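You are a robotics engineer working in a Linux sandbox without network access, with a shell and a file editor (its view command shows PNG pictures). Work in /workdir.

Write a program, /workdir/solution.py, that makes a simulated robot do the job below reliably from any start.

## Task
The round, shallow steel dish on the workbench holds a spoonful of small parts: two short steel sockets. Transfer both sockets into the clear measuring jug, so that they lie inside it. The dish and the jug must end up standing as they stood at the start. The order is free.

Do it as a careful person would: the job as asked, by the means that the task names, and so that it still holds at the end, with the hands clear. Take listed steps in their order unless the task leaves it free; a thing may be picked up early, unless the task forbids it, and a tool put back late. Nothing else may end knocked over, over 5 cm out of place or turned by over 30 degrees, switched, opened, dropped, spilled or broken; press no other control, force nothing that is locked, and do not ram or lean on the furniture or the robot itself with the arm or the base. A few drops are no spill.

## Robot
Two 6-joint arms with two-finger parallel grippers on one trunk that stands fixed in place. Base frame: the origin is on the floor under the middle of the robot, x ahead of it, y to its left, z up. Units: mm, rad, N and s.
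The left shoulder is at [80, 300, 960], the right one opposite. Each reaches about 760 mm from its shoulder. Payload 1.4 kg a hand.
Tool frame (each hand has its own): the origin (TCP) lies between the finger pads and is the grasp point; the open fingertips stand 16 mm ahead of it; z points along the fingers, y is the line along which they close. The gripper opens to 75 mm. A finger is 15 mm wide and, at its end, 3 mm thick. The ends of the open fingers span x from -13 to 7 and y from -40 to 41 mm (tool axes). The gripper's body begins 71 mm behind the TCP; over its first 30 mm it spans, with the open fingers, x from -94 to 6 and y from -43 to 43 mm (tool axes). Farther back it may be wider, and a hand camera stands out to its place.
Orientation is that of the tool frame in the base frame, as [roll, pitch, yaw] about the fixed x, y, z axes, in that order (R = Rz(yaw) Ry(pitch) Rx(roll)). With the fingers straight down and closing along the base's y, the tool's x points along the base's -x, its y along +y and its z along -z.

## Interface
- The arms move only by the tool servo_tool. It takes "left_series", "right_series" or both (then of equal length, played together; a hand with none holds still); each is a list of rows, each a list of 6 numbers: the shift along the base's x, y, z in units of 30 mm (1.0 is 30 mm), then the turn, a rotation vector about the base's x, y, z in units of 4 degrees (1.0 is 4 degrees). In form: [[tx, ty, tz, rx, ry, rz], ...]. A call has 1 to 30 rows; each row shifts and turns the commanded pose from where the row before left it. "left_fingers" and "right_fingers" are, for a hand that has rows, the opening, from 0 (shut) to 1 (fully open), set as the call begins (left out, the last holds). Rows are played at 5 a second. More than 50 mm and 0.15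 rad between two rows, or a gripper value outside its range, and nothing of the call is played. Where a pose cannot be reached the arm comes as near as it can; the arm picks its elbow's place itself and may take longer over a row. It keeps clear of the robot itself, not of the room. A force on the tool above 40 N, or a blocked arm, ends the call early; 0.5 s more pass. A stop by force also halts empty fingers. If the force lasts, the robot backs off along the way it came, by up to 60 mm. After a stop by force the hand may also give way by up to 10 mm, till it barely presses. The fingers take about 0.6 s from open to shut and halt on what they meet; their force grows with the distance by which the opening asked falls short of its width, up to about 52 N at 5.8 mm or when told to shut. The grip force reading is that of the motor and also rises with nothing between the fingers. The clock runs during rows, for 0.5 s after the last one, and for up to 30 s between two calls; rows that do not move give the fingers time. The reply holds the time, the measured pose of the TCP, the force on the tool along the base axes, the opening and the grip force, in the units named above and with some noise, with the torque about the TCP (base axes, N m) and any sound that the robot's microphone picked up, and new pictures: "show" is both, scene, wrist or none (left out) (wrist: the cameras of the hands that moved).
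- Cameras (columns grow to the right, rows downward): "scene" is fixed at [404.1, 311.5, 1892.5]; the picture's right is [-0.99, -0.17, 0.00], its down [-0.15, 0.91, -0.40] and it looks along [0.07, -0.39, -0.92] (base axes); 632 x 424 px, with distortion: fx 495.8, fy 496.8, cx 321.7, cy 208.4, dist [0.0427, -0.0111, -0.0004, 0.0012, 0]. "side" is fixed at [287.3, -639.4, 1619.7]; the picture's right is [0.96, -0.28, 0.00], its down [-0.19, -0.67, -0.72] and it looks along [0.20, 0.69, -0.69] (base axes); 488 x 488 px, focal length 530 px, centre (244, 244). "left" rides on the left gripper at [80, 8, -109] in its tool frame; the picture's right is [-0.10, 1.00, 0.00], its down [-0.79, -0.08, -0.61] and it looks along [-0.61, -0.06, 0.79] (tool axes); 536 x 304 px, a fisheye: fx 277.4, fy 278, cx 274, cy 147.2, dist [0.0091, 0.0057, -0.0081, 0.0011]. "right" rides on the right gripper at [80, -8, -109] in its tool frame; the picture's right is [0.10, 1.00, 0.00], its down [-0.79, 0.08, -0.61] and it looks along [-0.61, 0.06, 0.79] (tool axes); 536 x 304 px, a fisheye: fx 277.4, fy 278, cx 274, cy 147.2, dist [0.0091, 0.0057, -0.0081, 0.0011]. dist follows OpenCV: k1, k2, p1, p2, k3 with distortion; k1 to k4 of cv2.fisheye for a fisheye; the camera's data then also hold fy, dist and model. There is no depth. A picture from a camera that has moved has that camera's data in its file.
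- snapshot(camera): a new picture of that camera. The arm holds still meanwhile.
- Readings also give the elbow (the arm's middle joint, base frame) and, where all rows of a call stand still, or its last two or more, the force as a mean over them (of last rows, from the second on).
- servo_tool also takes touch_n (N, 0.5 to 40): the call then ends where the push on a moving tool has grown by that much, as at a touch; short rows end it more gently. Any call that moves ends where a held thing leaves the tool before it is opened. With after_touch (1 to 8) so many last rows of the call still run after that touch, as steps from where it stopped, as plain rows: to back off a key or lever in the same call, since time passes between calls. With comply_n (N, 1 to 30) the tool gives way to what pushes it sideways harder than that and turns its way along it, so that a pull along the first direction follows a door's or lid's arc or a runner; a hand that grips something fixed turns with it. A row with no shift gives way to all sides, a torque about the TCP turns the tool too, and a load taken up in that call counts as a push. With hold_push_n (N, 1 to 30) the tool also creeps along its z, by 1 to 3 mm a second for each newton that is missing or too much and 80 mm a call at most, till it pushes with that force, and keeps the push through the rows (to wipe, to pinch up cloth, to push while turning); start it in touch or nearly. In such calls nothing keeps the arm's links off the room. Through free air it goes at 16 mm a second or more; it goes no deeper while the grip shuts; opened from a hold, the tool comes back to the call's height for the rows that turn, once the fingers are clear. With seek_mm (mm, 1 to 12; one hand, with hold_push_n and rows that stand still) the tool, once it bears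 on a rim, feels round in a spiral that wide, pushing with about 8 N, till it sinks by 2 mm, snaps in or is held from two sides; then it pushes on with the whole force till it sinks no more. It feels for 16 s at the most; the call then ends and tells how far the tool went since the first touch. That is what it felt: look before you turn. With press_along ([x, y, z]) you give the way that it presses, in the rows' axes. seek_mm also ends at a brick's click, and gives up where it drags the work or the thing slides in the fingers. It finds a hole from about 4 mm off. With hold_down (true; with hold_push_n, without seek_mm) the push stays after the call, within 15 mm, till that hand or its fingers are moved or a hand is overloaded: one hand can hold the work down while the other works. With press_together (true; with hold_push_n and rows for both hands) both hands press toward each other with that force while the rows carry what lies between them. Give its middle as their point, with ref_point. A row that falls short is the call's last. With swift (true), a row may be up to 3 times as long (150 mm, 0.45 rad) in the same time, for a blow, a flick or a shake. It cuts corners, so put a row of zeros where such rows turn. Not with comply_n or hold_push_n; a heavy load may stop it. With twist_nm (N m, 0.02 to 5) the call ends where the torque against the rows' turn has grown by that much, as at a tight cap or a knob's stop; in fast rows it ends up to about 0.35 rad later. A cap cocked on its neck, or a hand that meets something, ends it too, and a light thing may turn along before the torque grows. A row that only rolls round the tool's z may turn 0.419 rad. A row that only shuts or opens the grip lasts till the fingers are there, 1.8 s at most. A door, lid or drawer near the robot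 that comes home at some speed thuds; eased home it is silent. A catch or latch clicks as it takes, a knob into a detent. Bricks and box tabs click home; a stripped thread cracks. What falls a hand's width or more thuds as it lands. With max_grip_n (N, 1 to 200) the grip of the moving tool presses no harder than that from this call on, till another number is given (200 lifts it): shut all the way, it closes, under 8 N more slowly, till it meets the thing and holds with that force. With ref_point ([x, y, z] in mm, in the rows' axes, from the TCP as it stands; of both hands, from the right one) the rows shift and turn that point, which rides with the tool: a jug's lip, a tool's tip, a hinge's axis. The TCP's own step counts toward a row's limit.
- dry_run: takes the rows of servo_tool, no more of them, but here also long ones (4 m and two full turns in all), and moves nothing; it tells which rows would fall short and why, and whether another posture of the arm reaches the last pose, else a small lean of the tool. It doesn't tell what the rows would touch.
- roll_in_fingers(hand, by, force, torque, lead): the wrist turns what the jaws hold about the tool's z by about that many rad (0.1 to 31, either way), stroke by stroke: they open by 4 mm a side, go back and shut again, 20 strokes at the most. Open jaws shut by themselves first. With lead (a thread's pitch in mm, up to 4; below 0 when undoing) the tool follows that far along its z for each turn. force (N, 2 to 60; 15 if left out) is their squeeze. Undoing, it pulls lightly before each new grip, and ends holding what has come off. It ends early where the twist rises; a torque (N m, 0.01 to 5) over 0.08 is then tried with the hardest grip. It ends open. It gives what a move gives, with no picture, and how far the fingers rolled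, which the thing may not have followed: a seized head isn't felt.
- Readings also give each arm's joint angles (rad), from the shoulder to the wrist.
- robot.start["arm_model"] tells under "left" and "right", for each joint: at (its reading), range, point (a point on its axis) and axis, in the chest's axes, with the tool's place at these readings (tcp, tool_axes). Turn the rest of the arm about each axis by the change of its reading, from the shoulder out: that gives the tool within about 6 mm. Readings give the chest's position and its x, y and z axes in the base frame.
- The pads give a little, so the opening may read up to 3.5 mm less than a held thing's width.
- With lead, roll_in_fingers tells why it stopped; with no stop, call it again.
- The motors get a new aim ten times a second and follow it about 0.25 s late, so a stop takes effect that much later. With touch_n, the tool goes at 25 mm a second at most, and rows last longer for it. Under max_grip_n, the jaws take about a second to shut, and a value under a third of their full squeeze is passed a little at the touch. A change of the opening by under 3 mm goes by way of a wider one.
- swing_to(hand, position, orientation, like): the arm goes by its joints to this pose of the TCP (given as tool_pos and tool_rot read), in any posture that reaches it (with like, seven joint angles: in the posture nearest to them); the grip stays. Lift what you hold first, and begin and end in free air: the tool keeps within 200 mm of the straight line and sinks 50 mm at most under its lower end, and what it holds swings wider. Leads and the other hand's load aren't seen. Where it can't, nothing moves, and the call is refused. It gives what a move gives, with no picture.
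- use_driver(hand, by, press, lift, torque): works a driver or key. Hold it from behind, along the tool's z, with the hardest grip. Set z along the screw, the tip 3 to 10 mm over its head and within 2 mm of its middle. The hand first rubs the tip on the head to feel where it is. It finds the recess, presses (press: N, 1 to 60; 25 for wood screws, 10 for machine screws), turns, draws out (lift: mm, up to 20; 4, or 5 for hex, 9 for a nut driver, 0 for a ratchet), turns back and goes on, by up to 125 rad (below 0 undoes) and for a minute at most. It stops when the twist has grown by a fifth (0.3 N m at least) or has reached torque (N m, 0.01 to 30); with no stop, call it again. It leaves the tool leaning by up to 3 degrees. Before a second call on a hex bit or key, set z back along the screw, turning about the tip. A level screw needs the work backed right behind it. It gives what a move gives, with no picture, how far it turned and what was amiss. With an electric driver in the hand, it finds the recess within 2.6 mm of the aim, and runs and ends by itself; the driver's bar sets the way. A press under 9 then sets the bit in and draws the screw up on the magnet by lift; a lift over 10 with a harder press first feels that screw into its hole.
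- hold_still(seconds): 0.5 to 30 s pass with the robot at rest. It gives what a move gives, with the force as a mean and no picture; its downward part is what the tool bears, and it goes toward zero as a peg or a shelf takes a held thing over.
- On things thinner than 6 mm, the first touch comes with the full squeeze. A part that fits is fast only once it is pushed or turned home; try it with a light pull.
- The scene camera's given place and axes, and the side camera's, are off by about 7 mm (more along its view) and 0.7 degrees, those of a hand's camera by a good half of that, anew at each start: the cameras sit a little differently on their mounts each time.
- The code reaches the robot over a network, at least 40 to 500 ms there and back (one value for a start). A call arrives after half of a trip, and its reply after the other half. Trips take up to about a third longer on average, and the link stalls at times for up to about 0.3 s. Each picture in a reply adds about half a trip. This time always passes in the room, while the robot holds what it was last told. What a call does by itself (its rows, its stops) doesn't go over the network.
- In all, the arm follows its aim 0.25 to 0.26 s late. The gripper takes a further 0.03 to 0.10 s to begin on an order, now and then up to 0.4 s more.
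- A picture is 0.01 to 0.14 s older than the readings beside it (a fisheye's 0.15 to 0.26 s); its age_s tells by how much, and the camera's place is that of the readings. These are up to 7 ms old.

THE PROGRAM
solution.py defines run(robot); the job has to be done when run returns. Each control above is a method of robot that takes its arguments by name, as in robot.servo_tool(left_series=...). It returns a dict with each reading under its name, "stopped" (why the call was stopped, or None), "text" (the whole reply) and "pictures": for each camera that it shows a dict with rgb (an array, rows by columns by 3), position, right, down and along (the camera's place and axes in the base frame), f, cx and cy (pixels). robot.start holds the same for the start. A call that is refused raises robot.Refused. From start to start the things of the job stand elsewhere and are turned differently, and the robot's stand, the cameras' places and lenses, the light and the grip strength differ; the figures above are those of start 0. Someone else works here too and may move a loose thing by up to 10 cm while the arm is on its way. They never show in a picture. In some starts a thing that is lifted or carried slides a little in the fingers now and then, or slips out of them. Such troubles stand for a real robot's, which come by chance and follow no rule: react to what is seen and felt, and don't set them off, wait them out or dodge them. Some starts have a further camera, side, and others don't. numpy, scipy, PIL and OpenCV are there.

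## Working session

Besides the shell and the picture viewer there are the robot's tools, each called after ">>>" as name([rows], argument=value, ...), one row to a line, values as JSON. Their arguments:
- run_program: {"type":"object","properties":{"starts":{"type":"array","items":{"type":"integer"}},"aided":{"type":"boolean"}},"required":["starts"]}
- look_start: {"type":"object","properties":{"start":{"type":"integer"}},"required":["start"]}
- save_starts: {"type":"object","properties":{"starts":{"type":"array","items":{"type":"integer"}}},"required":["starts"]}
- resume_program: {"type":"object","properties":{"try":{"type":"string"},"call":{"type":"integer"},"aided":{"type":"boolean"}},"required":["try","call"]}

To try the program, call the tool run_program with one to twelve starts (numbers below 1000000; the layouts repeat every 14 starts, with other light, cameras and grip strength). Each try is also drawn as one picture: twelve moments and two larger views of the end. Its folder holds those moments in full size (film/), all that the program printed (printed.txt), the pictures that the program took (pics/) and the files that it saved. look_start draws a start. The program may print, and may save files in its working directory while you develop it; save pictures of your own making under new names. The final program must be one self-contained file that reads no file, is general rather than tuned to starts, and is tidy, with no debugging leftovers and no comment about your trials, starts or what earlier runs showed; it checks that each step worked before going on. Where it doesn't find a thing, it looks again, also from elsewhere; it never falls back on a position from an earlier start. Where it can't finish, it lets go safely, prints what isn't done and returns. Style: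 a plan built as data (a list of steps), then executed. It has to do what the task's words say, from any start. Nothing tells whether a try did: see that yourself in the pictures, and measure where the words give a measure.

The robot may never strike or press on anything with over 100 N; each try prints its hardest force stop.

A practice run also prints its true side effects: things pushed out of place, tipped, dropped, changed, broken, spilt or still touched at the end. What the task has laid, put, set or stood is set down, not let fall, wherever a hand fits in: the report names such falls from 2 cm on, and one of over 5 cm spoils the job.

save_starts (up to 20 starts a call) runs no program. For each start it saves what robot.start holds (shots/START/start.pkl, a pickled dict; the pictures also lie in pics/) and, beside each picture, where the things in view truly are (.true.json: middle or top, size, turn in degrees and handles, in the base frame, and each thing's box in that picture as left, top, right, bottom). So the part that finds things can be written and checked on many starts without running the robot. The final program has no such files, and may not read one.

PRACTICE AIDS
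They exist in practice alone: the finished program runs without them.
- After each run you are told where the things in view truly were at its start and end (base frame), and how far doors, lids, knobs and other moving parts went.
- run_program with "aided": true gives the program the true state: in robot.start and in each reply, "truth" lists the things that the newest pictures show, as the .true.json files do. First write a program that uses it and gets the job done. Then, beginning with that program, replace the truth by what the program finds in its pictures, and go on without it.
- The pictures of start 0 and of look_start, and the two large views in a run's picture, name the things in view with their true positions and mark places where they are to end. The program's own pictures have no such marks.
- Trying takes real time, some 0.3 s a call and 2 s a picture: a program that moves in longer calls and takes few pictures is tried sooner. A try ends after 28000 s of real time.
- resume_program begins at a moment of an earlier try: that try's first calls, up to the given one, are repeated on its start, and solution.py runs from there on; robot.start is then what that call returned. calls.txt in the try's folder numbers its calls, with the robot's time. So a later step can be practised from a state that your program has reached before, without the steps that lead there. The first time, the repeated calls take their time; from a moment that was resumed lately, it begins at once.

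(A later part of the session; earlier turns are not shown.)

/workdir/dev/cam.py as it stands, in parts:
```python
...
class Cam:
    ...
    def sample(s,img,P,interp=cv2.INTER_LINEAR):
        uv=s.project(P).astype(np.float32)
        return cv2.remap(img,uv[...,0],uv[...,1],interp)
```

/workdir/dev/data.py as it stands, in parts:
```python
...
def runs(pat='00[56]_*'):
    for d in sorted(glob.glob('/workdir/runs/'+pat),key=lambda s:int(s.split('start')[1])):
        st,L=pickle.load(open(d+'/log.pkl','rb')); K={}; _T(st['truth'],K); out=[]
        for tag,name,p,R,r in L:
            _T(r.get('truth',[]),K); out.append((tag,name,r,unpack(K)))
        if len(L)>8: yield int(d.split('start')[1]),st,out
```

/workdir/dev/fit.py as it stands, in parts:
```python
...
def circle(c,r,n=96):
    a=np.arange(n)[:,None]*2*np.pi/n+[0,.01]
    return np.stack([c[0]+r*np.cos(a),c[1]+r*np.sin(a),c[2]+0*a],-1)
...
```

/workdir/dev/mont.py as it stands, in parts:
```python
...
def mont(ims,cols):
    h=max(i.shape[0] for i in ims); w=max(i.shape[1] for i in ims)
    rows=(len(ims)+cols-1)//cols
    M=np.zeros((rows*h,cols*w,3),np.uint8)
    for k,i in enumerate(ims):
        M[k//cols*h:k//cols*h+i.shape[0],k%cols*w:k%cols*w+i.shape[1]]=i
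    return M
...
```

View /workdir/dev/c.png

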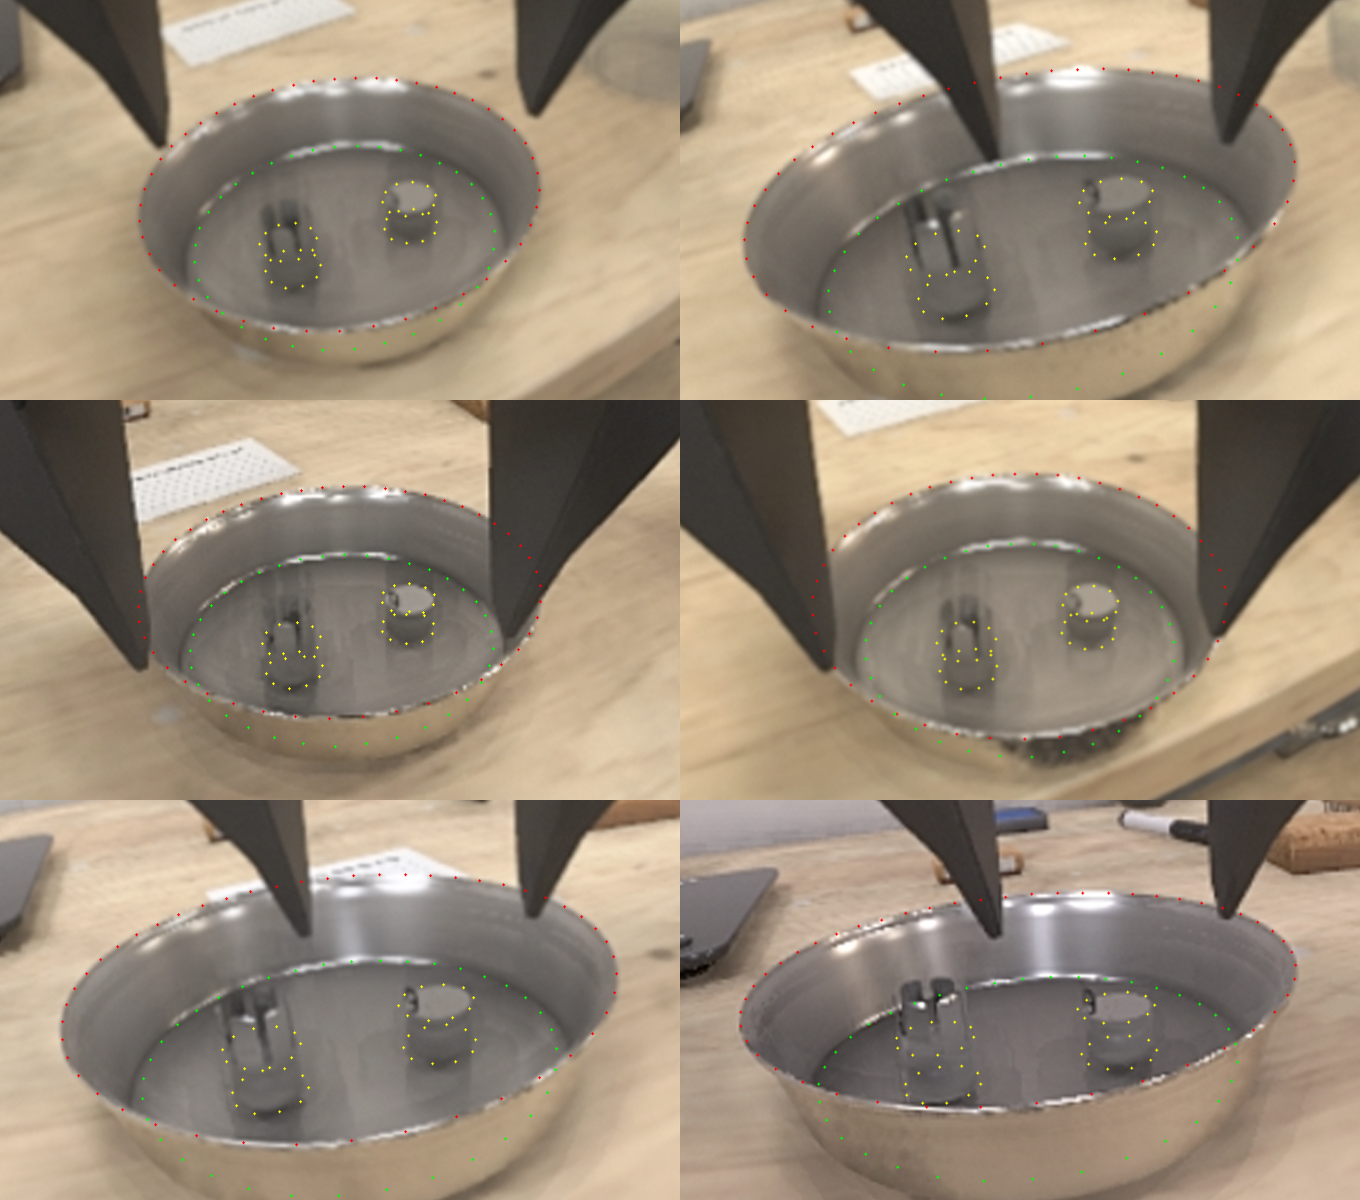

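```bash
cd /workdir; ls; ls dev; wc -l dev/*.py solution.py; cat dev/base.py; cat dev/cam.py
```

```text
dev
pics
runs
shots
solution.py
start0
an1.py
base.py
c.png
cam.py
crop.py
data.py
fing.py
fit.py
fit2.py
fit3.py
fits.pkl
kin.py
m0.png
m1.png
m2.png
mont.py
ov.py
scene1.py
scene2.py
show.py
summ.py
   18 dev/an1.py
   79 dev/base.py
   20 dev/cam.py
   14 dev/crop.py
   19 dev/data.py
   22 dev/fing.py
   61 dev/fit.py
   35 dev/fit2.py
   50 dev/fit3.py
   46 dev/kin.py
   17 dev/mont.py
   16 dev/ov.py
   40 dev/scene1.py
   34 dev/scene2.py
   11 dev/show.py
   13 dev/summ.py
  139 solution.py
  634 total
import numpy as np, pickle, cv2
from scipy.spatial.transform import Rotation as Rot
np.set_printoptions(precision=1,suppress=True,linewidth=160)
def rotv(v): return Rot.from_rotvec(v).as_matrix()
def logr(R): return Rot.from_matrix(R).as_rotvec()
def orient(head,tilt,roll=0.):
    c,s,ct,st=np.cos(head),np.sin(head),np.cos(tilt),np.sin(tilt)
    R=np.array([[-ct*c,-s,st*c],[-ct*s,c,st*s],[-st,0,-ct]])
    return R@rotv([0,0,roll])
class Arm:
    def __init__(s,start,hand):
        m=start['arm_model'][hand]; idx=[0,1,3,4,5,6]
        o=np.array(start['chest position'])
        s.at=np.array(m['at'])[idx]; s.rng=np.array(m['range'])[idx]
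        s.pt=np.array(m['point'])[idx]+o; s.ax=np.array(m['axis'])[idx]; s.ax/=np.linalg.norm(s.ax,axis=1)[:,None]
        s.tcp=np.array(m['tcp'])+o; U,_,V=np.linalg.svd(np.array(m['tool_axes']).T); s.R=U@V
    def fk(s,q,jac=False):
        R=np.eye(3); t=np.zeros(3); P=[];A=[]
        for i in range(6):
            P.append(R@s.pt[i]+t); A.append(R@s.ax[i])
            Ri=rotv(s.ax[i]*(q[i]-s.at[i])); t=R@(s.pt[i]-Ri@s.pt[i])+t; R=R@Ri
        p=R@s.tcp+t; Rt=R@s.R
        if jac:
            P=np.array(P);A=np.array(A)
            return p,Rt,np.vstack([np.cross(A,p-P).T,200*A.T]),P
        return p,Rt
    def ik(s,p,R,q=None,margin=0.):
        q=s.at.copy() if q is None else q.copy()
        for it in range(60):
            pc,Rc,J,_=s.fk(q,True)
            e=np.r_[p-pc,200*logr(R@Rc.T)]
            if np.linalg.norm(e)<.05: break
            dq=J.T@np.linalg.solve(J@J.T+np.eye(6)*25,e)
            dq*=min(1,.4/np.abs(dq).max())
            q=np.clip(q+dq,s.rng[:,0]+margin,s.rng[:,1]-margin)
        return q,np.linalg.norm(e)
LOG=[]
class Hand:
    def __init__(s,robot,name):
        s.robot=robot; s.name=name; s.last=robot.start; s.p,s.R=s.pose(); s.arm=Arm(robot.start,name)
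        s.sh=np.array([60,300 if name=='left' else -300.])
    def pose(s):
        return np.array(s.last[s.name+'_tool_pos']),Rot.from_euler('xyz',s.last[s.name+'_tool_rot']).as_matrix()
    def q(s): return np.array(s.last[s.name+'_joint angles'])[[0,1,3,4,5,6]]
    def head(s,p): return np.arctan2(p[1]-s.sh[1],p[0]-s.sh[0])
    def move(s,p=None,R=None,step=25,still=1,fingers=None,tag='',joint=False,**kw):
        p=s.p if p is None else np.array(p,float); R=s.R if R is None else R
        d=p-s.p; w=logr(R@s.R.T)
        n=int(max(1,np.ceil(np.linalg.norm(d)/step),np.ceil(np.linalg.norm(w)/.08)))
        n=min(n,30-still)
        q=s.q(); poses=[]
        if joint:
            q0,_=s.arm.ik(s.p,s.R,q); q1,e=s.arm.ik(p,R,q0,.03)
            if e>1: print('   !! unreachable',e)
            poses=[s.arm.fk(q0+(q1-q0)*k/n) for k in range(1,n+1)]
        else:
          for k in range(1,n+1):
            pk,Rk=s.p+d*k/n,rotv(w*k/n)@s.R
            q,e=s.arm.ik(pk,Rk,q,.03)
            if e>1: print('   !! row',k,'short',e,q); pk,Rk=s.arm.fk(q)
            poses.append((pk,Rk))
        rows=[]; pp,Rp=s.p,s.R
        for pk,Rk in poses:
            rows.append(list(np.r_[(pk-pp)/30,np.degrees(logr(Rk@Rp.T))/4])); pp,Rp=pk,Rk
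        rows+=[[0]*6]*still
        a={s.name+'_series':rows}
        if fingers is not None: a[s.name+'_fingers']=fingers
        r=s.robot.servo_tool(**a,**kw); s.last=r; s.p,s.R=p,R=pp,Rp
        pm,Rm=s.pose()
        print(tag,s.name,'t',r['clock'],'cmd',p,'err',pm-p,'rot',np.degrees(logr(Rm@R.T)),'F',r[s.name+'_ft_force'],'gap',r[s.name+'_finger_gap'],r[s.name+'_finger_force'],'stop',r['stopped'],[(k,r[k]) for k in r if 'reach' in k or 'sound' in k or 'hear' in k])
        if r['stopped'] or any('reach' in k for k in r): s.p,s.R=pm,Rm
        LOG.append((tag,s.name,p,R,r))
        return r
    def settle(s,p,**kw):
        for k in range(3):
            e=s.pose()[0]-p
            if np.linalg.norm(e)<1.5: break
            s.move(s.p-e,tag=' fix',**kw)
def things(r,name): return [t for t in r.get('truth',[]) if t['name']==name]
import numpy as np, cv2
class Cam:
    def __init__(s,pic):
        s.rgb=pic['rgb']; s.p=np.array(pic['position'],float)
        U,_,V=np.linalg.svd(np.array([pic['right'],pic['down'],pic['along']],float).T); s.R=U@V
        s.f=np.array([pic['f'],pic.get('fy',pic['f'])]); s.c=np.array([pic['cx'],pic['cy']])
        s.d=np.array(pic.get('dist',np.zeros(5)),float); s.fish=pic.get('model')=='fisheye'
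    def project(s,P):
        v=(np.asarray(P,float)-s.p)@s.R; k=s.d
        if s.fish:
            r=np.hypot(v[...,0],v[...,1])+1e-9; t=np.arctan2(r,v[...,2]); t2=t*t
            g=t*(1+t2*(k[0]+t2*(k[1]+t2*(k[2]+t2*k[3]))))/r
            xy=v[...,:2]*g[...,None]
        else:
            x,y=v[...,0]/v[...,2],v[...,1]/v[...,2]; r2=x*x+y*y; g=1+r2*(k[0]+r2*(k[1]+r2*k[4]))
            xy=np.stack([x*g+2*k[2]*x*y+k[3]*(r2+2*x*x),y*g+k[2]*(r2+2*y*y)+2*k[3]*x*y],-1)
        return xy*s.f+s.c
    def sample(s,img,P,interp=cv2.INTER_LINEAR):
        uv=s.project(P).astype(np.float32)
        return cv2.remap(img,uv[...,0],uv[...,1],interp)
```

```bash
cd /workdir; cat solution.py; cat dev/data.py; cat dev/scene2.py
```

```text
import numpy as np, pickle, cv2
from scipy.spatial.transform import Rotation as Rot
np.set_printoptions(precision=1,suppress=True,linewidth=160)
def rotv(v): return Rot.from_rotvec(v).as_matrix()
def logr(R): return Rot.from_matrix(R).as_rotvec()
def orient(head,tilt,roll=0.):
    c,s,ct,st=np.cos(head),np.sin(head),np.cos(tilt),np.sin(tilt)
    R=np.array([[-ct*c,-s,st*c],[-ct*s,c,st*s],[-st,0,-ct]])
    return R@rotv([0,0,roll])
class Arm:
    def __init__(s,start,hand):
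        m=start['arm_model'][hand]; idx=[0,1,3,4,5,6]
        o=np.array(start['chest position'])
        s.at=np.array(m['at'])[idx]; s.rng=np.array(m['range'])[idx]
        s.pt=np.array(m['point'])[idx]+o; s.ax=np.array(m['axis'])[idx]; s.ax/=np.linalg.norm(s.ax,axis=1)[:,None]
        s.tcp=np.array(m['tcp'])+o; U,_,V=np.linalg.svd(np.array(m['tool_axes']).T); s.R=U@V
    def fk(s,q,jac=False):
        R=np.eye(3); t=np.zeros(3); P=[];A=[]
        for i in range(6):
            P.append(R@s.pt[i]+t); A.append(R@s.ax[i])
            Ri=rotv(s.ax[i]*(q[i]-s.at[i])); t=R@(s.pt[i]-Ri@s.pt[i])+t; R=R@Ri
        p=R@s.tcp+t; Rt=R@s.R
        if jac:
            P=np.array(P);A=np.array(A)
            return p,Rt,np.vstack([np.cross(A,p-P).T,200*A.T]),P
        return p,Rt
    def ik(s,p,R,q=None,margin=0.):
        q=s.at.copy() if q is None else q.copy()
        for it in range(60):
            pc,Rc,J,_=s.fk(q,True)
            e=np.r_[p-pc,200*logr(R@Rc.T)]
            if np.linalg.norm(e)<.05: break
            dq=J.T@np.linalg.solve(J@J.T+np.eye(6)*25,e)
            dq*=min(1,.4/np.abs(dq).max())
            q=np.clip(q+dq,s.rng[:,0]+margin,s.rng[:,1]-margin)
        return q,np.linalg.norm(e)
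LOG=[]
class Hand:
    def __init__(s,robot,name):
        s.robot=robot; s.name=name; s.last=robot.start; s.p,s.R=s.pose(); s.arm=Arm(robot.start,name)
        s.sh=np.array([60,300 if name=='left' else -300.])
    def pose(s):
        return np.array(s.last[s.name+'_tool_pos']),Rot.from_euler('xyz',s.last[s.name+'_tool_rot']).as_matrix()
    def q(s): return np.array(s.last[s.name+'_joint angles'])[[0,1,3,4,5,6]]
    def head(s,p): return np.arctan2(p[1]-s.sh[1],p[0]-s.sh[0])
    def move(s,p=None,R=None,step=25,still=1,fingers=None,tag='',joint=False,**kw):
        p=s.p if p is None else np.array(p,float); R=s.R if R is None else R
        d=p-s.p; w=logr(R@s.R.T)
        n=int(max(1,np.ceil(np.linalg.norm(d)/step),np.ceil(np.linalg.norm(w)/.08)))
        n=min(n,30-still)
        q=s.q(); poses=[]
        if joint:
            q0,_=s.arm.ik(s.p,s.R,q); q1,e=s.arm.ik(p,R,q0,.03)
            if e>1: print('   !! unreachable',e)
            poses=[s.arm.fk(q0+(q1-q0)*k/n) for k in range(1,n+1)]
        else:
          for k in range(1,n+1):
            pk,Rk=s.p+d*k/n,rotv(w*k/n)@s.R
            q,e=s.arm.ik(pk,Rk,q,.03)
            if e>1: print('   !! row',k,'short',e,q); pk,Rk=s.arm.fk(q)
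            poses.append((pk,Rk))
        rows=[]; pp,Rp=s.p,s.R
        for pk,Rk in poses:
            rows.append(list(np.r_[(pk-pp)/30,np.degrees(logr(Rk@Rp.T))/4])); pp,Rp=pk,Rk
        rows+=[[0]*6]*still
        a={s.name+'_series':rows}
        if fingers is not None: a[s.name+'_fingers']=fingers
        r=s.robot.servo_tool(**a,**kw); s.last=r; s.p,s.R=p,R=pp,Rp
        pm,Rm=s.pose()
        print(tag,s.name,'t',r['clock'],'cmd',p,'err',pm-p,'rot',np.degrees(logr(Rm@R.T)),'F',r[s.name+'_ft_force'],'gap',r[s.name+'_finger_gap'],r[s.name+'_finger_force'],'stop',r['stopped'],[(k,r[k]) for k in r if 'reach' in k or 'sound' in k or 'hear' in k])
        if r['stopped'] or any('reach' in k for k in r): s.p,s.R=pm,Rm
        LOG.append((tag,s.name,p,R,r))
        return r
    def settle(s,p,**kw):
        for k in range(3):
            e=s.pose()[0]-p
            if np.linalg.norm(e)<1.5: break
            s.move(s.p-e,tag=' fix',**kw)
def things(r,name): return [t for t in r.get('truth',[]) if t['name']==name]
import builtins
OUT=open('trace.txt','w')
def print(*a): builtins.print(*a,file=OUT,flush=True)
def tilt_for(H,p,h,lo):
    for th in range(lo,95):
        q,e=H.arm.ik(np.array(p,float),orient(h,np.radians(th)),np.array([-h if H.name=='left' else h,.8,.8,.8,1.57,0]),.06)
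        if e<.5 and q[2]>.42: return np.radians(th)
    print('   !! no tilt',p); return np.radians(88)
K={}
def tr(r):
    for n in('socket','measuring jug','steel parts dish'):
        if things(r,n): K[n]=things(r,n)
    print('     truth',[(t['name'][:6],t['centre'],t.get('tilt')) for t in r['truth'] if t['name'] in K])
def jugof():
    j=K['measuring jug'][0]; a=np.radians(j['yaw']); return np.array(j['centre'])-15*np.array([np.cos(a),np.sin(a),0])
def left():
    return sorted([np.array(t['centre']) for t in K['socket'] if np.linalg.norm((t['centre']-jugof())[:2])>60],key=lambda s:s[1])
def run(robot):
  try:
    L=Hand(robot,'left'); Rr=Hand(robot,'right')
    tr(robot.start)
    Rr.move(Rr.p+[-20,0,70],tag='up'); Rr.move([275,-450,990],orient(-.6,.1),tag='park')
    L.move(L.p+[-20,0,70],tag='up'); r=L.move([275,450,990],orient(.6,.1),tag='park',show='scene'); tr(r)
    for k in range(4):
        if not left(): break
        dish=np.array(K['steel parts dish'][0]['centre'])
        h=L.head(dish); u=np.array([np.cos(h),np.sin(h),0])
        p=dish-u*95; p[2]=1000
        r=L.move(p,orient(h,tilt_for(L,p,h,20)),show='both',tag='lookA',fingers=1,still=2); tr(r)
        for again in range(2):
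            s=left()[0]
            h=L.head(s); u=np.array([np.cos(h),np.sin(h),0])
            g=s-4*u; g[2]=s[2]+10; R=orient(h,tilt_for(L,g+[0,0,15],h,28))
            r=L.move(g-u*35+[0,0,50],R,fingers=.6,show='wrist',tag='lookB',still=2); tr(r)
            r=L.move(g+[0,0,28]-u*12,step=12,tag='near',show='wrist',still=2); tr(r)
            if np.linalg.norm(left()[0]-s)<3: break
        e=L.pose()[0]-L.p
        r=L.move(g-e,step=8,tag='at',show='wrist',still=2); tr(r)
        L.move(fingers=0,still=5,tag='shut')
        r=L.move(L.p+[0,0,55]-u*20,step=15,show='both',tag='lift'); tr(r)
        if r['left_finger_gap']<10: continue
        jug=jugof()
        p=L.p-u*50; p[2]=1085
        r=L.move(p,orient(h,tilt_for(L,p,h,30)),tag='high')
        h=L.head(jug); u=np.array([np.cos(h),np.sin(h),0])
        p=jug-u*200;p[2]=1085
        r=L.move(p,orient(h,tilt_for(L,p,h,25)),show='both',tag='prejug',joint=True,still=2); tr(r)
        if r['left_finger_gap']<10: continue
        jug=jugof(); h=L.head(jug); u=np.array([np.cos(h),np.sin(h),0])
        p=jug-u*15;p[2]=1075; th=tilt_for(L,p,h,40)
        r=L.move(p,orient(h,th),show='both',tag='jug',still=2); tr(r)
        p[2]=1025+25+6/np.sin(th)-39/np.tan(th)
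        r=L.move(p,step=10,tag='lower',show='wrist'); tr(r)
        r=L.move(fingers=.5,still=5,tag='open')
        L.move(L.p+[0,0,50]-u*10,tag='out')
        p=jug-u*200;p[2]=1085
        r=L.move(p,orient(h,tilt_for(L,p,h,25)),show='both',tag='back',still=2); tr(r)
    r=L.move([275,450,990],orient(.6,.1),tag='park',show='scene',joint=True); tr(r)
  finally:
    pickle.dump((robot.start,LOG),open('log.pkl','wb'))
import pickle,glob,json,os,numpy as np
def _T(lst,K):
    for n in('socket','measuring jug','steel parts dish'):
        t=[x for x in lst if x['name']==n]
        if t and (n!='socket' or len(t)==2): K[n]=t
def unpack(K):
    j=K['measuring jug'][0]; a=np.radians(j['yaw'])
    return dict(dish=np.array(K['steel parts dish'][0]['centre']),jug=np.array(j['centre'])-15*np.array([np.cos(a),np.sin(a),0]),yaw=a,socks=[(np.array(t['centre']),t.get('tilt'),t['yaw']) for t in K['socket']])
def shots():
    for s in sorted(int(x) for x in os.listdir('/workdir/shots')):
        d=pickle.load(open(f'/workdir/shots/{s}/start.pkl','rb')); K={}
        for f in glob.glob(f'/workdir/shots/{s}/pics/*.true.json'): _T(json.load(open(f))['things'],K)
        if len(K)==3: yield s,d,unpack(K)
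def runs(pat='00[56]_*'):
    for d in sorted(glob.glob('/workdir/runs/'+pat),key=lambda s:int(s.split('start')[1])):
        st,L=pickle.load(open(d+'/log.pkl','rb')); K={}; _T(st['truth'],K); out=[]
        for tag,name,p,R,r in L:
            _T(r.get('truth',[]),K); out.append((tag,name,r,unpack(K)))
        if len(L)>8: yield int(d.split('start')[1]),st,out
import sys,time; sys.path.insert(0,'/workdir/dev')
from cam import *; from data import *
np.set_printoptions(precision=1,suppress=True,linewidth=160)
XS=np.arange(360,920,1.); YS=np.arange(-560,560,1.)
def plan(cam,img,z):
    X,Y=np.meshgrid(XS,YS,indexing='ij'); uv=cam.project(np.stack([X,Y,X*0+z],-1)).astype(np.float32)
    return cv2.remap(img,uv[...,0],uv[...,1],cv2.INTER_CUBIC,borderMode=cv2.BORDER_REPLICATE)
def shifted(im,dx,dy): return cv2.warpAffine(im,np.float32([[1,0,dy],[0,1,dx]]),im.shape[::-1],flags=cv2.INTER_LINEAR|cv2.WARP_INVERSE_MAP,borderMode=cv2.BORDER_REPLICATE)
def vote(im,radius,gap,resp,n=48):
    out=0
    for a in np.arange(n)*2*np.pi/n:
        c,s=np.cos(a),np.sin(a)
        out=out+resp(*[shifted(im,c*r,s*r) for r in(radius-gap,radius,radius+gap)])
    return out/n
def peaks(m,k=2,rad=30):
    m=m.copy(); o=[]
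    for _ in range(k):
        i,j=np.unravel_index(m.argmax(),m.shape); o.append((np.array([XS[i],YS[j]]),float(m[i,j]))); m[max(0,i-rad):i+rad,max(0,j-rad):j+rad]=-9
    return o
def dish(cam,R=75):
    f=np.log(cam.rgb.astype(np.float32)+10)
    return vote(plan(cam,f[...,0]-.6*f[...,2],922),R,3.5,lambda i,m,o:np.tanh((o-i)/.12))
def jug(cam,R=40.3,gap=2.5):
    f=np.log(cam.rgb.astype(np.float32).mean(2)+10)
    return vote(plan(cam,f,885),R,gap,lambda i,m,o:np.tanh((np.minimum(i,o)-m)/.04))
if __name__=='__main__':
    D=[(s,d['pictures']['scene'],T) for s,d,T in shots()]
    t=time.time(); rows=[]
    for s,p,T in D:
        c=Cam(p); d=peaks(dish(c)); j=peaks(jug(c))
        ed,ej=d[0][0]-T['dish'][:2],j[0][0]-T['jug'][:2]
        rows.append([s,*ed,d[0][1],d[1][1],j[0][1],j[1][1],*(ej-ed),np.median(c.rgb.max(2))])
    print((time.time()-t)/len(D)); rows=np.array(rows); np.set_printoptions(precision=2)
    print(rows[np.argsort(rows[:,3]-rows[:,4])[:5]]); print(rows[np.argsort(rows[:,5]-rows[:,6])[:8]]); print(rows.mean(0),rows.std(0),np.abs(rows).max(0),sep='\n')
```

```bash
cd /workdir; cat dev/fit.py; cat dev/fit3.py; cat dev/show.py dev/mont.py; ls runs
```

```text
import sys,copy,time; sys.path.insert(0,'/workdir/dev')
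from cam import *; from data import *; from mont import mont; from fing import toolcam
from scipy.spatial.transform import Rotation as Rot
from scipy.optimize import least_squares
np.set_printoptions(precision=1,suppress=True,linewidth=170)
def rotv(v): return Rot.from_rotvec(v).as_matrix()
def moved(cam,x):
    c=copy.copy(cam); c.p=cam.p+x[:3]; c.R=rotv(x[3:])@cam.R; return c
def at(img,uv):
    uv=np.asarray(uv,np.float32); f=uv.reshape(-1,2); n=len(f); w=1024; pad=-n%w
    f=np.vstack([f,np.zeros((pad,2),np.float32)]).reshape(-1,w,2)
    return cv2.remap(img,f,None,cv2.INTER_LINEAR,borderValue=np.nan).ravel()[:n].reshape(uv.shape[:-1])
def poly(pts,step=2.):
    pts=np.array(pts,float); P=[];T=[]
    for a,b in zip(pts[:-1],pts[1:]):
        n=max(1,int(np.linalg.norm(b-a)/step)); P+= [a+(b-a)*(k+.5)/n for k in range(n)]; T+=[(b-a)/np.linalg.norm(b-a)]*n
    return np.stack([np.array(P),np.array(P)+T],1)
def circle(c,r,n=96):
    a=np.arange(n)[:,None]*2*np.pi/n+[0,.01]
    return np.stack([c[0]+r*np.cos(a),c[1]+r*np.sin(a),c[2]+0*a],-1)
def outline(cam,edge):
    uv=cam.project(edge); t=uv[:,1]-uv[:,0]; t/=np.linalg.norm(t,axis=1)[:,None]
    return uv[:,0],np.c_[-t[:,1],t[:,0]]
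def step_up(img,uv,n,gap): return np.nan_to_num(at(img,uv+gap*n)-at(img,uv-gap*n))
def refine(cam0,x,edge,img,sigma,reaches,soft):
    for reach in reaches:
        uv,n=outline(moved(cam0,x),edge); d=np.arange(-reach,reach+.1,.25)
        g=step_up(img,uv[:,None]+d[:,None]*n[:,None],n[:,None],1.)
        k=(g*np.exp(-.5*(d/reach)**2)).argmax(1); st=g[np.arange(len(k)),k]
        w=np.sqrt(np.tanh(np.maximum(st,0)/soft))*((k>0)&(k<len(d)-1)); tgt=uv+d[k][:,None]*n
        def res(y):
            e=((moved(cam0,y*sigma).project(edge[:,0])-tgt)*n).sum(1); s=.15*reach+.3
            return np.r_[w*np.sign(e)*s*np.sqrt(np.log1p((e/s)**2)),y*.7]
        x=least_squares(res,x/sigma,method='lm').x*sigma
    e=((moved(cam0,x).project(edge[:,0])-tgt)*n).sum(1)
    return x,e,w
FING=np.array([(6,25,-50),(6,8,-15),(6,2.5,15),(4,0,16),(-5,0,15),(-50,0,-25)],float)
def finger_outlines(gap,F=None):
    F=FING if F is None else F
    a=F+[0,gap/2,0]; return [a,(a*[1,-1,1])[::-1]]
def lum(cam): return np.log(cam.rgb.astype(np.float32).mean(2)+25)
def calib(c,gap,F=None,N=None):
    edge=np.vstack([poly(f) for f in finger_outlines(gap,F)])
    img=cv2.GaussianBlur(np.minimum(lum(c),9),(0,0),.7)
    uv,n=outline(c,edge); s=np.arange(-26,27,1.5); sh=np.stack(np.meshgrid(s,s),-1).reshape(-1,2)
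    best=(-9,)
    for dz in(-10,-5,0,5,10):
        x=np.r_[c.R[:,2]*dz,0,0,0]; uv,n=outline(moved(c,x),edge)
        sc=np.tanh(step_up(img,uv+sh[:,None],n,2.)/.4).mean(1); k=sc.argmax()
        if sc[k]>best[0]: best=(sc[k],x+np.r_[c.R[:,:2]@(-sh[k]/c.f*(125-dz)),0,0,0])
    x,e,w=refine(c,best[1],edge,img,np.r_[4,4,4,.004,.004,.004],(5,3,2),.2)
    return x,e,w,best[0],edge
if __name__=='__main__':
    X=[]
    for s,st,L in runs():
        out=[]
        for want in('lookA','lookB','near'):
            for tag,_,r,T in [l for l in L if l[0]==want][:2]:
                c=toolcam(r,'left'); x,e,w,sc,edge=calib(c,r['left_finger_gap']); out.append(np.r_[x[:3],sc*10,np.median(np.abs(e))])
        print(s,out[0],out[1],out[2],out[4]); X.append(out[0])
    print(np.mean(X,0),np.std(X,0))
from fit import *
import fit
F=np.array([(6,24.1,-50),(6,7.7,-10.2),(6,2.6,17),(-8,1.4,17),(-19.4,1.4,5),(-38.3,1.4,-25)])
fit.FING=F
def handcam(r,hand,mount):
    c=Cam(r['pictures'][hand]); t=toolcam(r,hand); m=moved(t,mount)
    Rt=c.R@t.R.T; c.p=c.p+Rt@(m.p-t.p); c.R=Rt@m.R
    mask=np.zeros(c.rgb.shape[:2],np.uint8)
    for f in finger_outlines(r[hand+'_finger_gap']):
        uv=m.project(f); uv=np.vstack([uv,[uv[-1,0],400],[uv[0,0],400]]); cv2.fillPoly(mask,[np.round(uv).astype(np.int32)],1)
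    mask[215:]=1
    c.mask=cv2.dilate(mask,np.ones((5,5),np.uint8))>0
    return c
def wood(c):
    f=c.rgb.astype(np.float32); f=cv2.GaussianBlur(f,(0,0),.8)
    g=np.log(f[...,0]+20)-WB*np.log(f[...,2]+20)
    if hasattr(c,'mask'): g[c.mask]=np.nan
    return g
WB=.75; RAD=75.
def fit_dish(c,cen,span=48):
    cen=np.r_[cen[:2],922]; edge=circle(cen,RAD); img=wood(c)
    uv,n=outline(c,edge)
    if ((uv-uv.mean(0))*n).sum()<0: edge=edge[:,::-1]
    s=np.arange(-span,span+1,3.); sh=np.stack(np.meshgrid(s,s),-1).reshape(-1,2); best=(-9,)
    u=cen-c.p; u[2]=0; u/=np.linalg.norm(u)
    for dr in(-24,-12,0,12,24):
      for dz in(-20,-10,0,10,20):
        m=moved(c,np.r_[u*dr+[0,0,dz],0,0,0]); a,b=cen-c.p,cen-m.p; w0=np.cross(a,b)/np.linalg.norm(a)/np.linalg.norm(b)
        x=np.r_[u*dr+[0,0,dz],w0]; m=moved(c,x); uv,n=outline(m,edge[::2])
        sc=np.tanh(step_up(img,uv+sh[:,None],n,3.)/.15).mean(1); k=sc.argmax()
        if sc[k]>best[0]:
            du,dv=sh[k]/c.f; best=(sc[k],x+np.r_[0,0,0,m.R@[dv,-du,0]])
    x,e,w=refine(c,best[1],edge,img,np.r_[15,15,15,.06,.06,.06],(8,5,3,2),.06)
    return x,e,w,best[0],edge
def mounts(L):
    r=[l for l in L if l[0]=='lookA'][0][2]; return calib(toolcam(r,'left'),r['left_finger_gap'])[0]
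if __name__=='__main__':
    out=[]
    for s,st,L in runs():
        mount=mounts(L); line=''; cnt=0
        for tag,_,r,T in L:
            if tag not in('lookA','lookB','near','at') : continue
            c=handcam(r,'left',mount); x,e,w,sc,edge=fit_dish(c,T['dish']); m=moved(c,x)
            tp=np.array(r['left_tool_pos']); tt=m.p+rotv(x[3:])@(tp-c.p)
            good=np.mean((w>.6)&(np.abs(e)<1)); cnt+=1
            if cnt<5: line+=f' | {tag} {sc:.2f} {good:.2f} {tt-tp} {np.degrees(x[3:])}'
            out.append((s,tag,m,T,sc,good,tt,tp))
        print(s,line)
    pickle.dump(out,open('fits.pkl','wb'))
    print(sorted([(round(o[5],2),round(float(o[4]),2),o[0],o[1]) for o in out if o[1]!='at'])[:8])
import sys,cv2,glob
sys.path.insert(0,'/workdir/dev')
from mont import mont
# usage: show.py out cols scale files...
out,cols,sc=sys.argv[1],int(sys.argv[2]),float(sys.argv[3])
ims=[]
import os
for f in [g for g in sys.argv[4:] if os.path.exists(g)]:
    i=cv2.imread(f); i=cv2.resize(i,None,fx=sc,fy=sc,interpolation=cv2.INTER_CUBIC if sc>1 else cv2.INTER_AREA)
    cv2.putText(i,f.split('/')[-1][:-4],(4,14),0,0.45,(0,255,255),1); ims.append(i)
cv2.imwrite(out,mont(ims,cols))
import pickle,cv2,numpy as np,sys
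def mont(ims,cols):
    h=max(i.shape[0] for i in ims); w=max(i.shape[1] for i in ims)
    rows=(len(ims)+cols-1)//cols
    M=np.zeros((rows*h,cols*w,3),np.uint8)
    for k,i in enumerate(ims):
        M[k//cols*h:k//cols*h+i.shape[0],k%cols*w:k%cols*w+i.shape[1]]=i
    return M
if __name__=='__main__':
  for a,rng in enumerate([range(0,6),range(6,12),range(12,18)]):
    ims=[]
    for s in rng:
        d=pickle.load(open(f'shots/{s}/start.pkl','rb'))
        i=d['pictures']['scene']['rgb'][...,::-1].copy()
        cv2.putText(i,str(s),(5,20),0,0.7,(0,255,255),2)
        ims.append(i)
    cv2.imwrite(f'dev/m{a}.png',mont(ims,2))
002_start3
003_start3
004_start7
005_start0
005_start1
005_start13
005_start2
005_start4
005_start5
005_start6
006_start10
006_start11
006_start12
006_start13
006_start15
006_start17
006_start2
006_start4
006_start6
006_start7
006_start8
006_start9
```

```bash
cd /workdir/dev; cat fing.py; cat > v1.py <<'E'
from fit3 import *
ims=[]
for s,st,L in runs():
    r=[l for l in L if l[0]==sys.argv[1]][int(sys.argv[2])][2]
    i=r['pictures']['left']['rgb'][...,::-1].copy()
    cv2.putText(i,str(s),(5,20),0,0.7,(0,255,255),2); ims.append(i)
cv2.imwrite('c.png',mont(ims[:12],3))
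E
python v1.py lookB 0 && echo ok
```

```text
import sys; sys.path.insert(0,'/workdir/dev')
from cam import *; from data import *; from mont import mont
from scipy.spatial.transform import Rotation as Rot
def toolcam(r,hand):
    c=Cam(r['pictures'][hand]); p=np.array(r[hand+'_tool_pos']); R=Rot.from_euler('xyz',r[hand+'_tool_rot']).as_matrix()
    c.p=(c.p-p)@R; c.R=R.T@c.R; return c
if __name__=='__main__':
  ims=[]; sc=4
  Z,Y=np.meshgrid(np.arange(35,-65,-1/sc),np.arange(-80,80,1/sc),indexing='ij'); P=np.stack([Y*0+6,Y,Z],-1)
  acc={}
  for s,st,L in runs():
    for want in('lookA','lookB'):
        tag,_,r,T=[l for l in L if l[0]==want][0]; c=toolcam(r,'left')
        acc.setdefault(want,[]).append(c.sample(c.rgb,P,cv2.INTER_CUBIC)[...,::-1])
    print(s,c.p.round(1),c.f,c.c,r['left_finger_gap'])
  for k in acc:
    for im in(acc[k][10],np.mean(acc[k],0)):
        im=(255*(im/255.)**.55).astype(np.uint8)
        for z in range(30,-65,-10):
            for y in range(-70,80,10): cv2.circle(im,(int((y+80)*sc),int((35-z)*sc)),1 if y*z else 2,(0,255,0),-1)
        ims.append(im)
  cv2.imwrite('dev/c.png',mont(ims,2))
ok
```

View /workdir/dev/c.png

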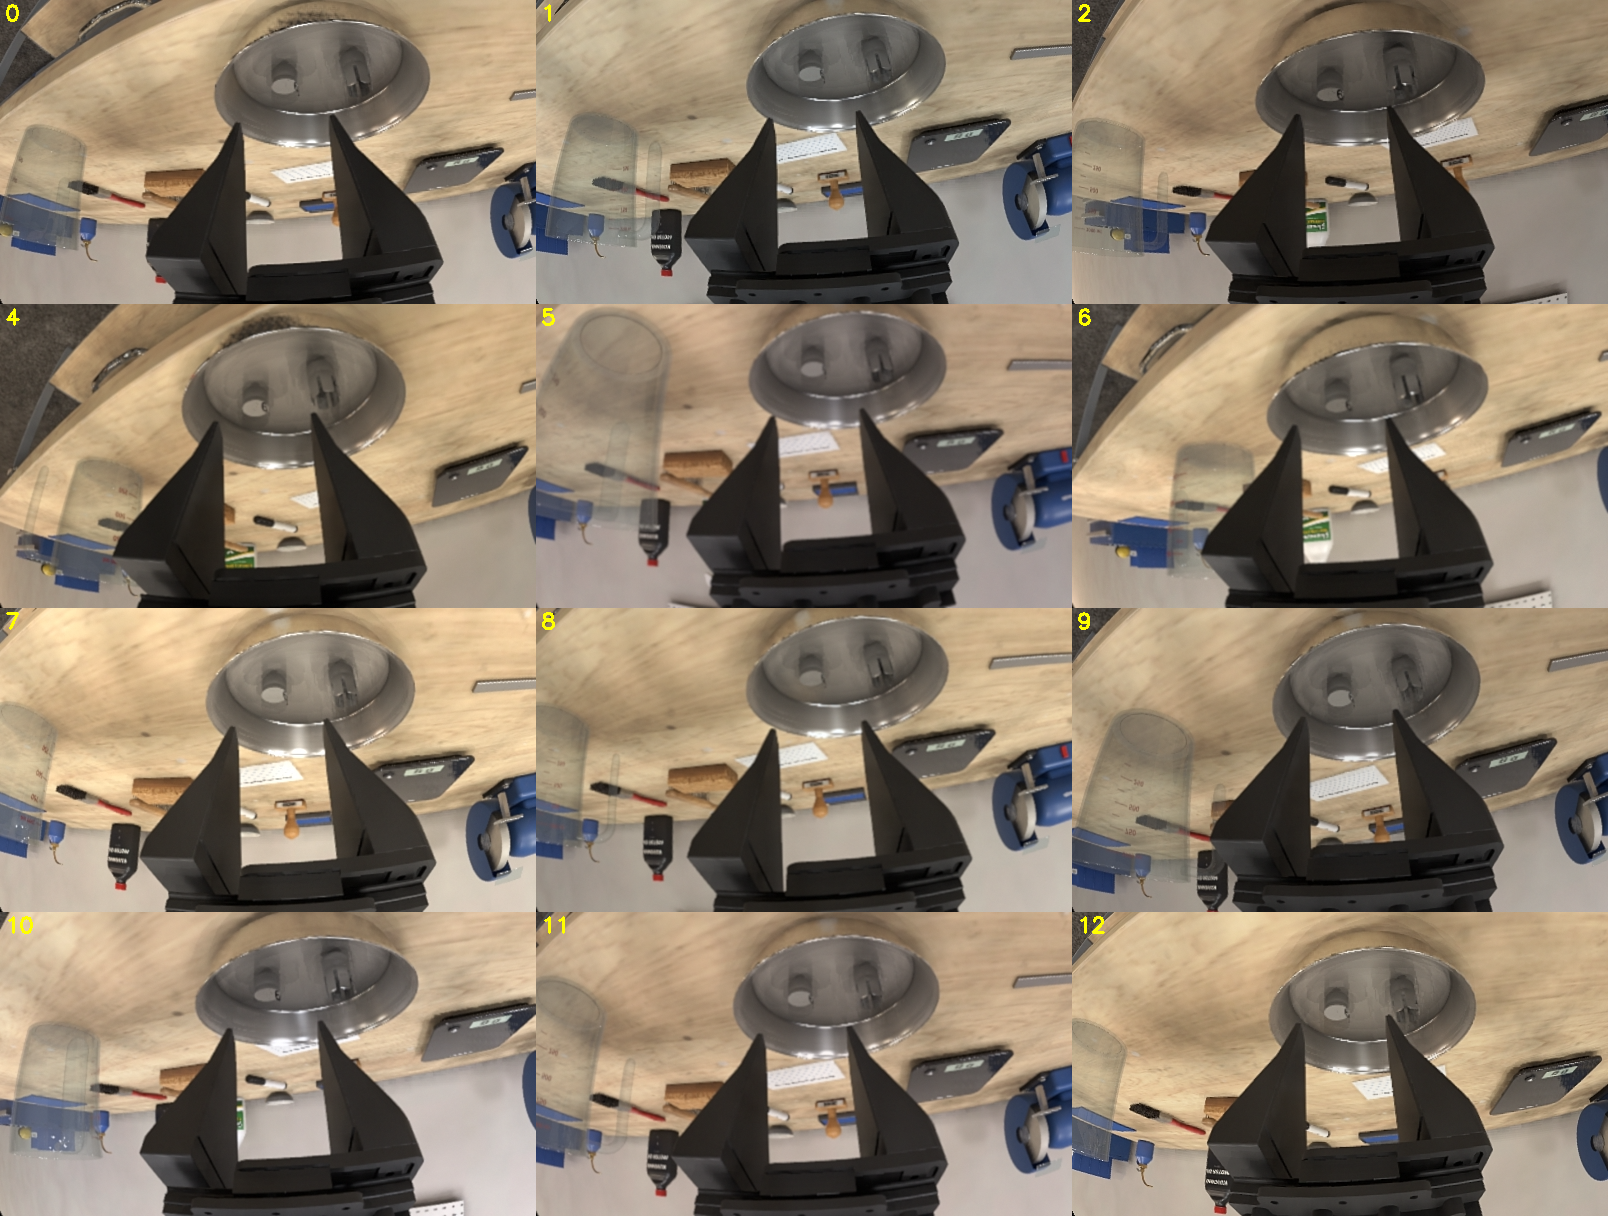

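```bash
cd /workdir/dev; cat > v2.py <<'E'
from fit3 import *
O=pickle.load(open('fits.pkl','rb'))
ims=[]; sc=2.
seen={}
for s,tag,m,T,score,good,tt,tp in O:
    if tag not in ('lookA','lookB','near'): continue
    k=seen[s,tag]=seen.get((s,tag),0)+1
    if k>1 or s not in eval(sys.argv[1]): continue
    X,Y=np.meshgrid(np.arange(75,-75,-1/sc),np.arange(75,-75,-1/sc),indexing='ij')
    P=np.stack([X+T['dish'][0],Y+T['dish'][1],X*0+908],-1)
    i=m.sample(m.rgb,P,cv2.INTER_CUBIC)[...,::-1].astype(np.float32)
    med=np.median(i[100:200,100:200]); i=np.clip(i/med*130,0,255).astype(np.uint8).copy()
    for p,_,_ in T['socks']:
        d=p-T['dish']; cv2.circle(i,(int((75-d[1])*sc),int((75-d[0])*sc)),1,(0,255,0),-1)
    cv2.putText(i,f'{s} {tag}',(5,20),0,0.6,(0,255,255),2); ims.append(i)
cv2.imwrite('c.png',mont(ims,6))
E
python v2.py "[0,2,5,6,8,9,15,17]" && echo ok
```

```text
ok
```

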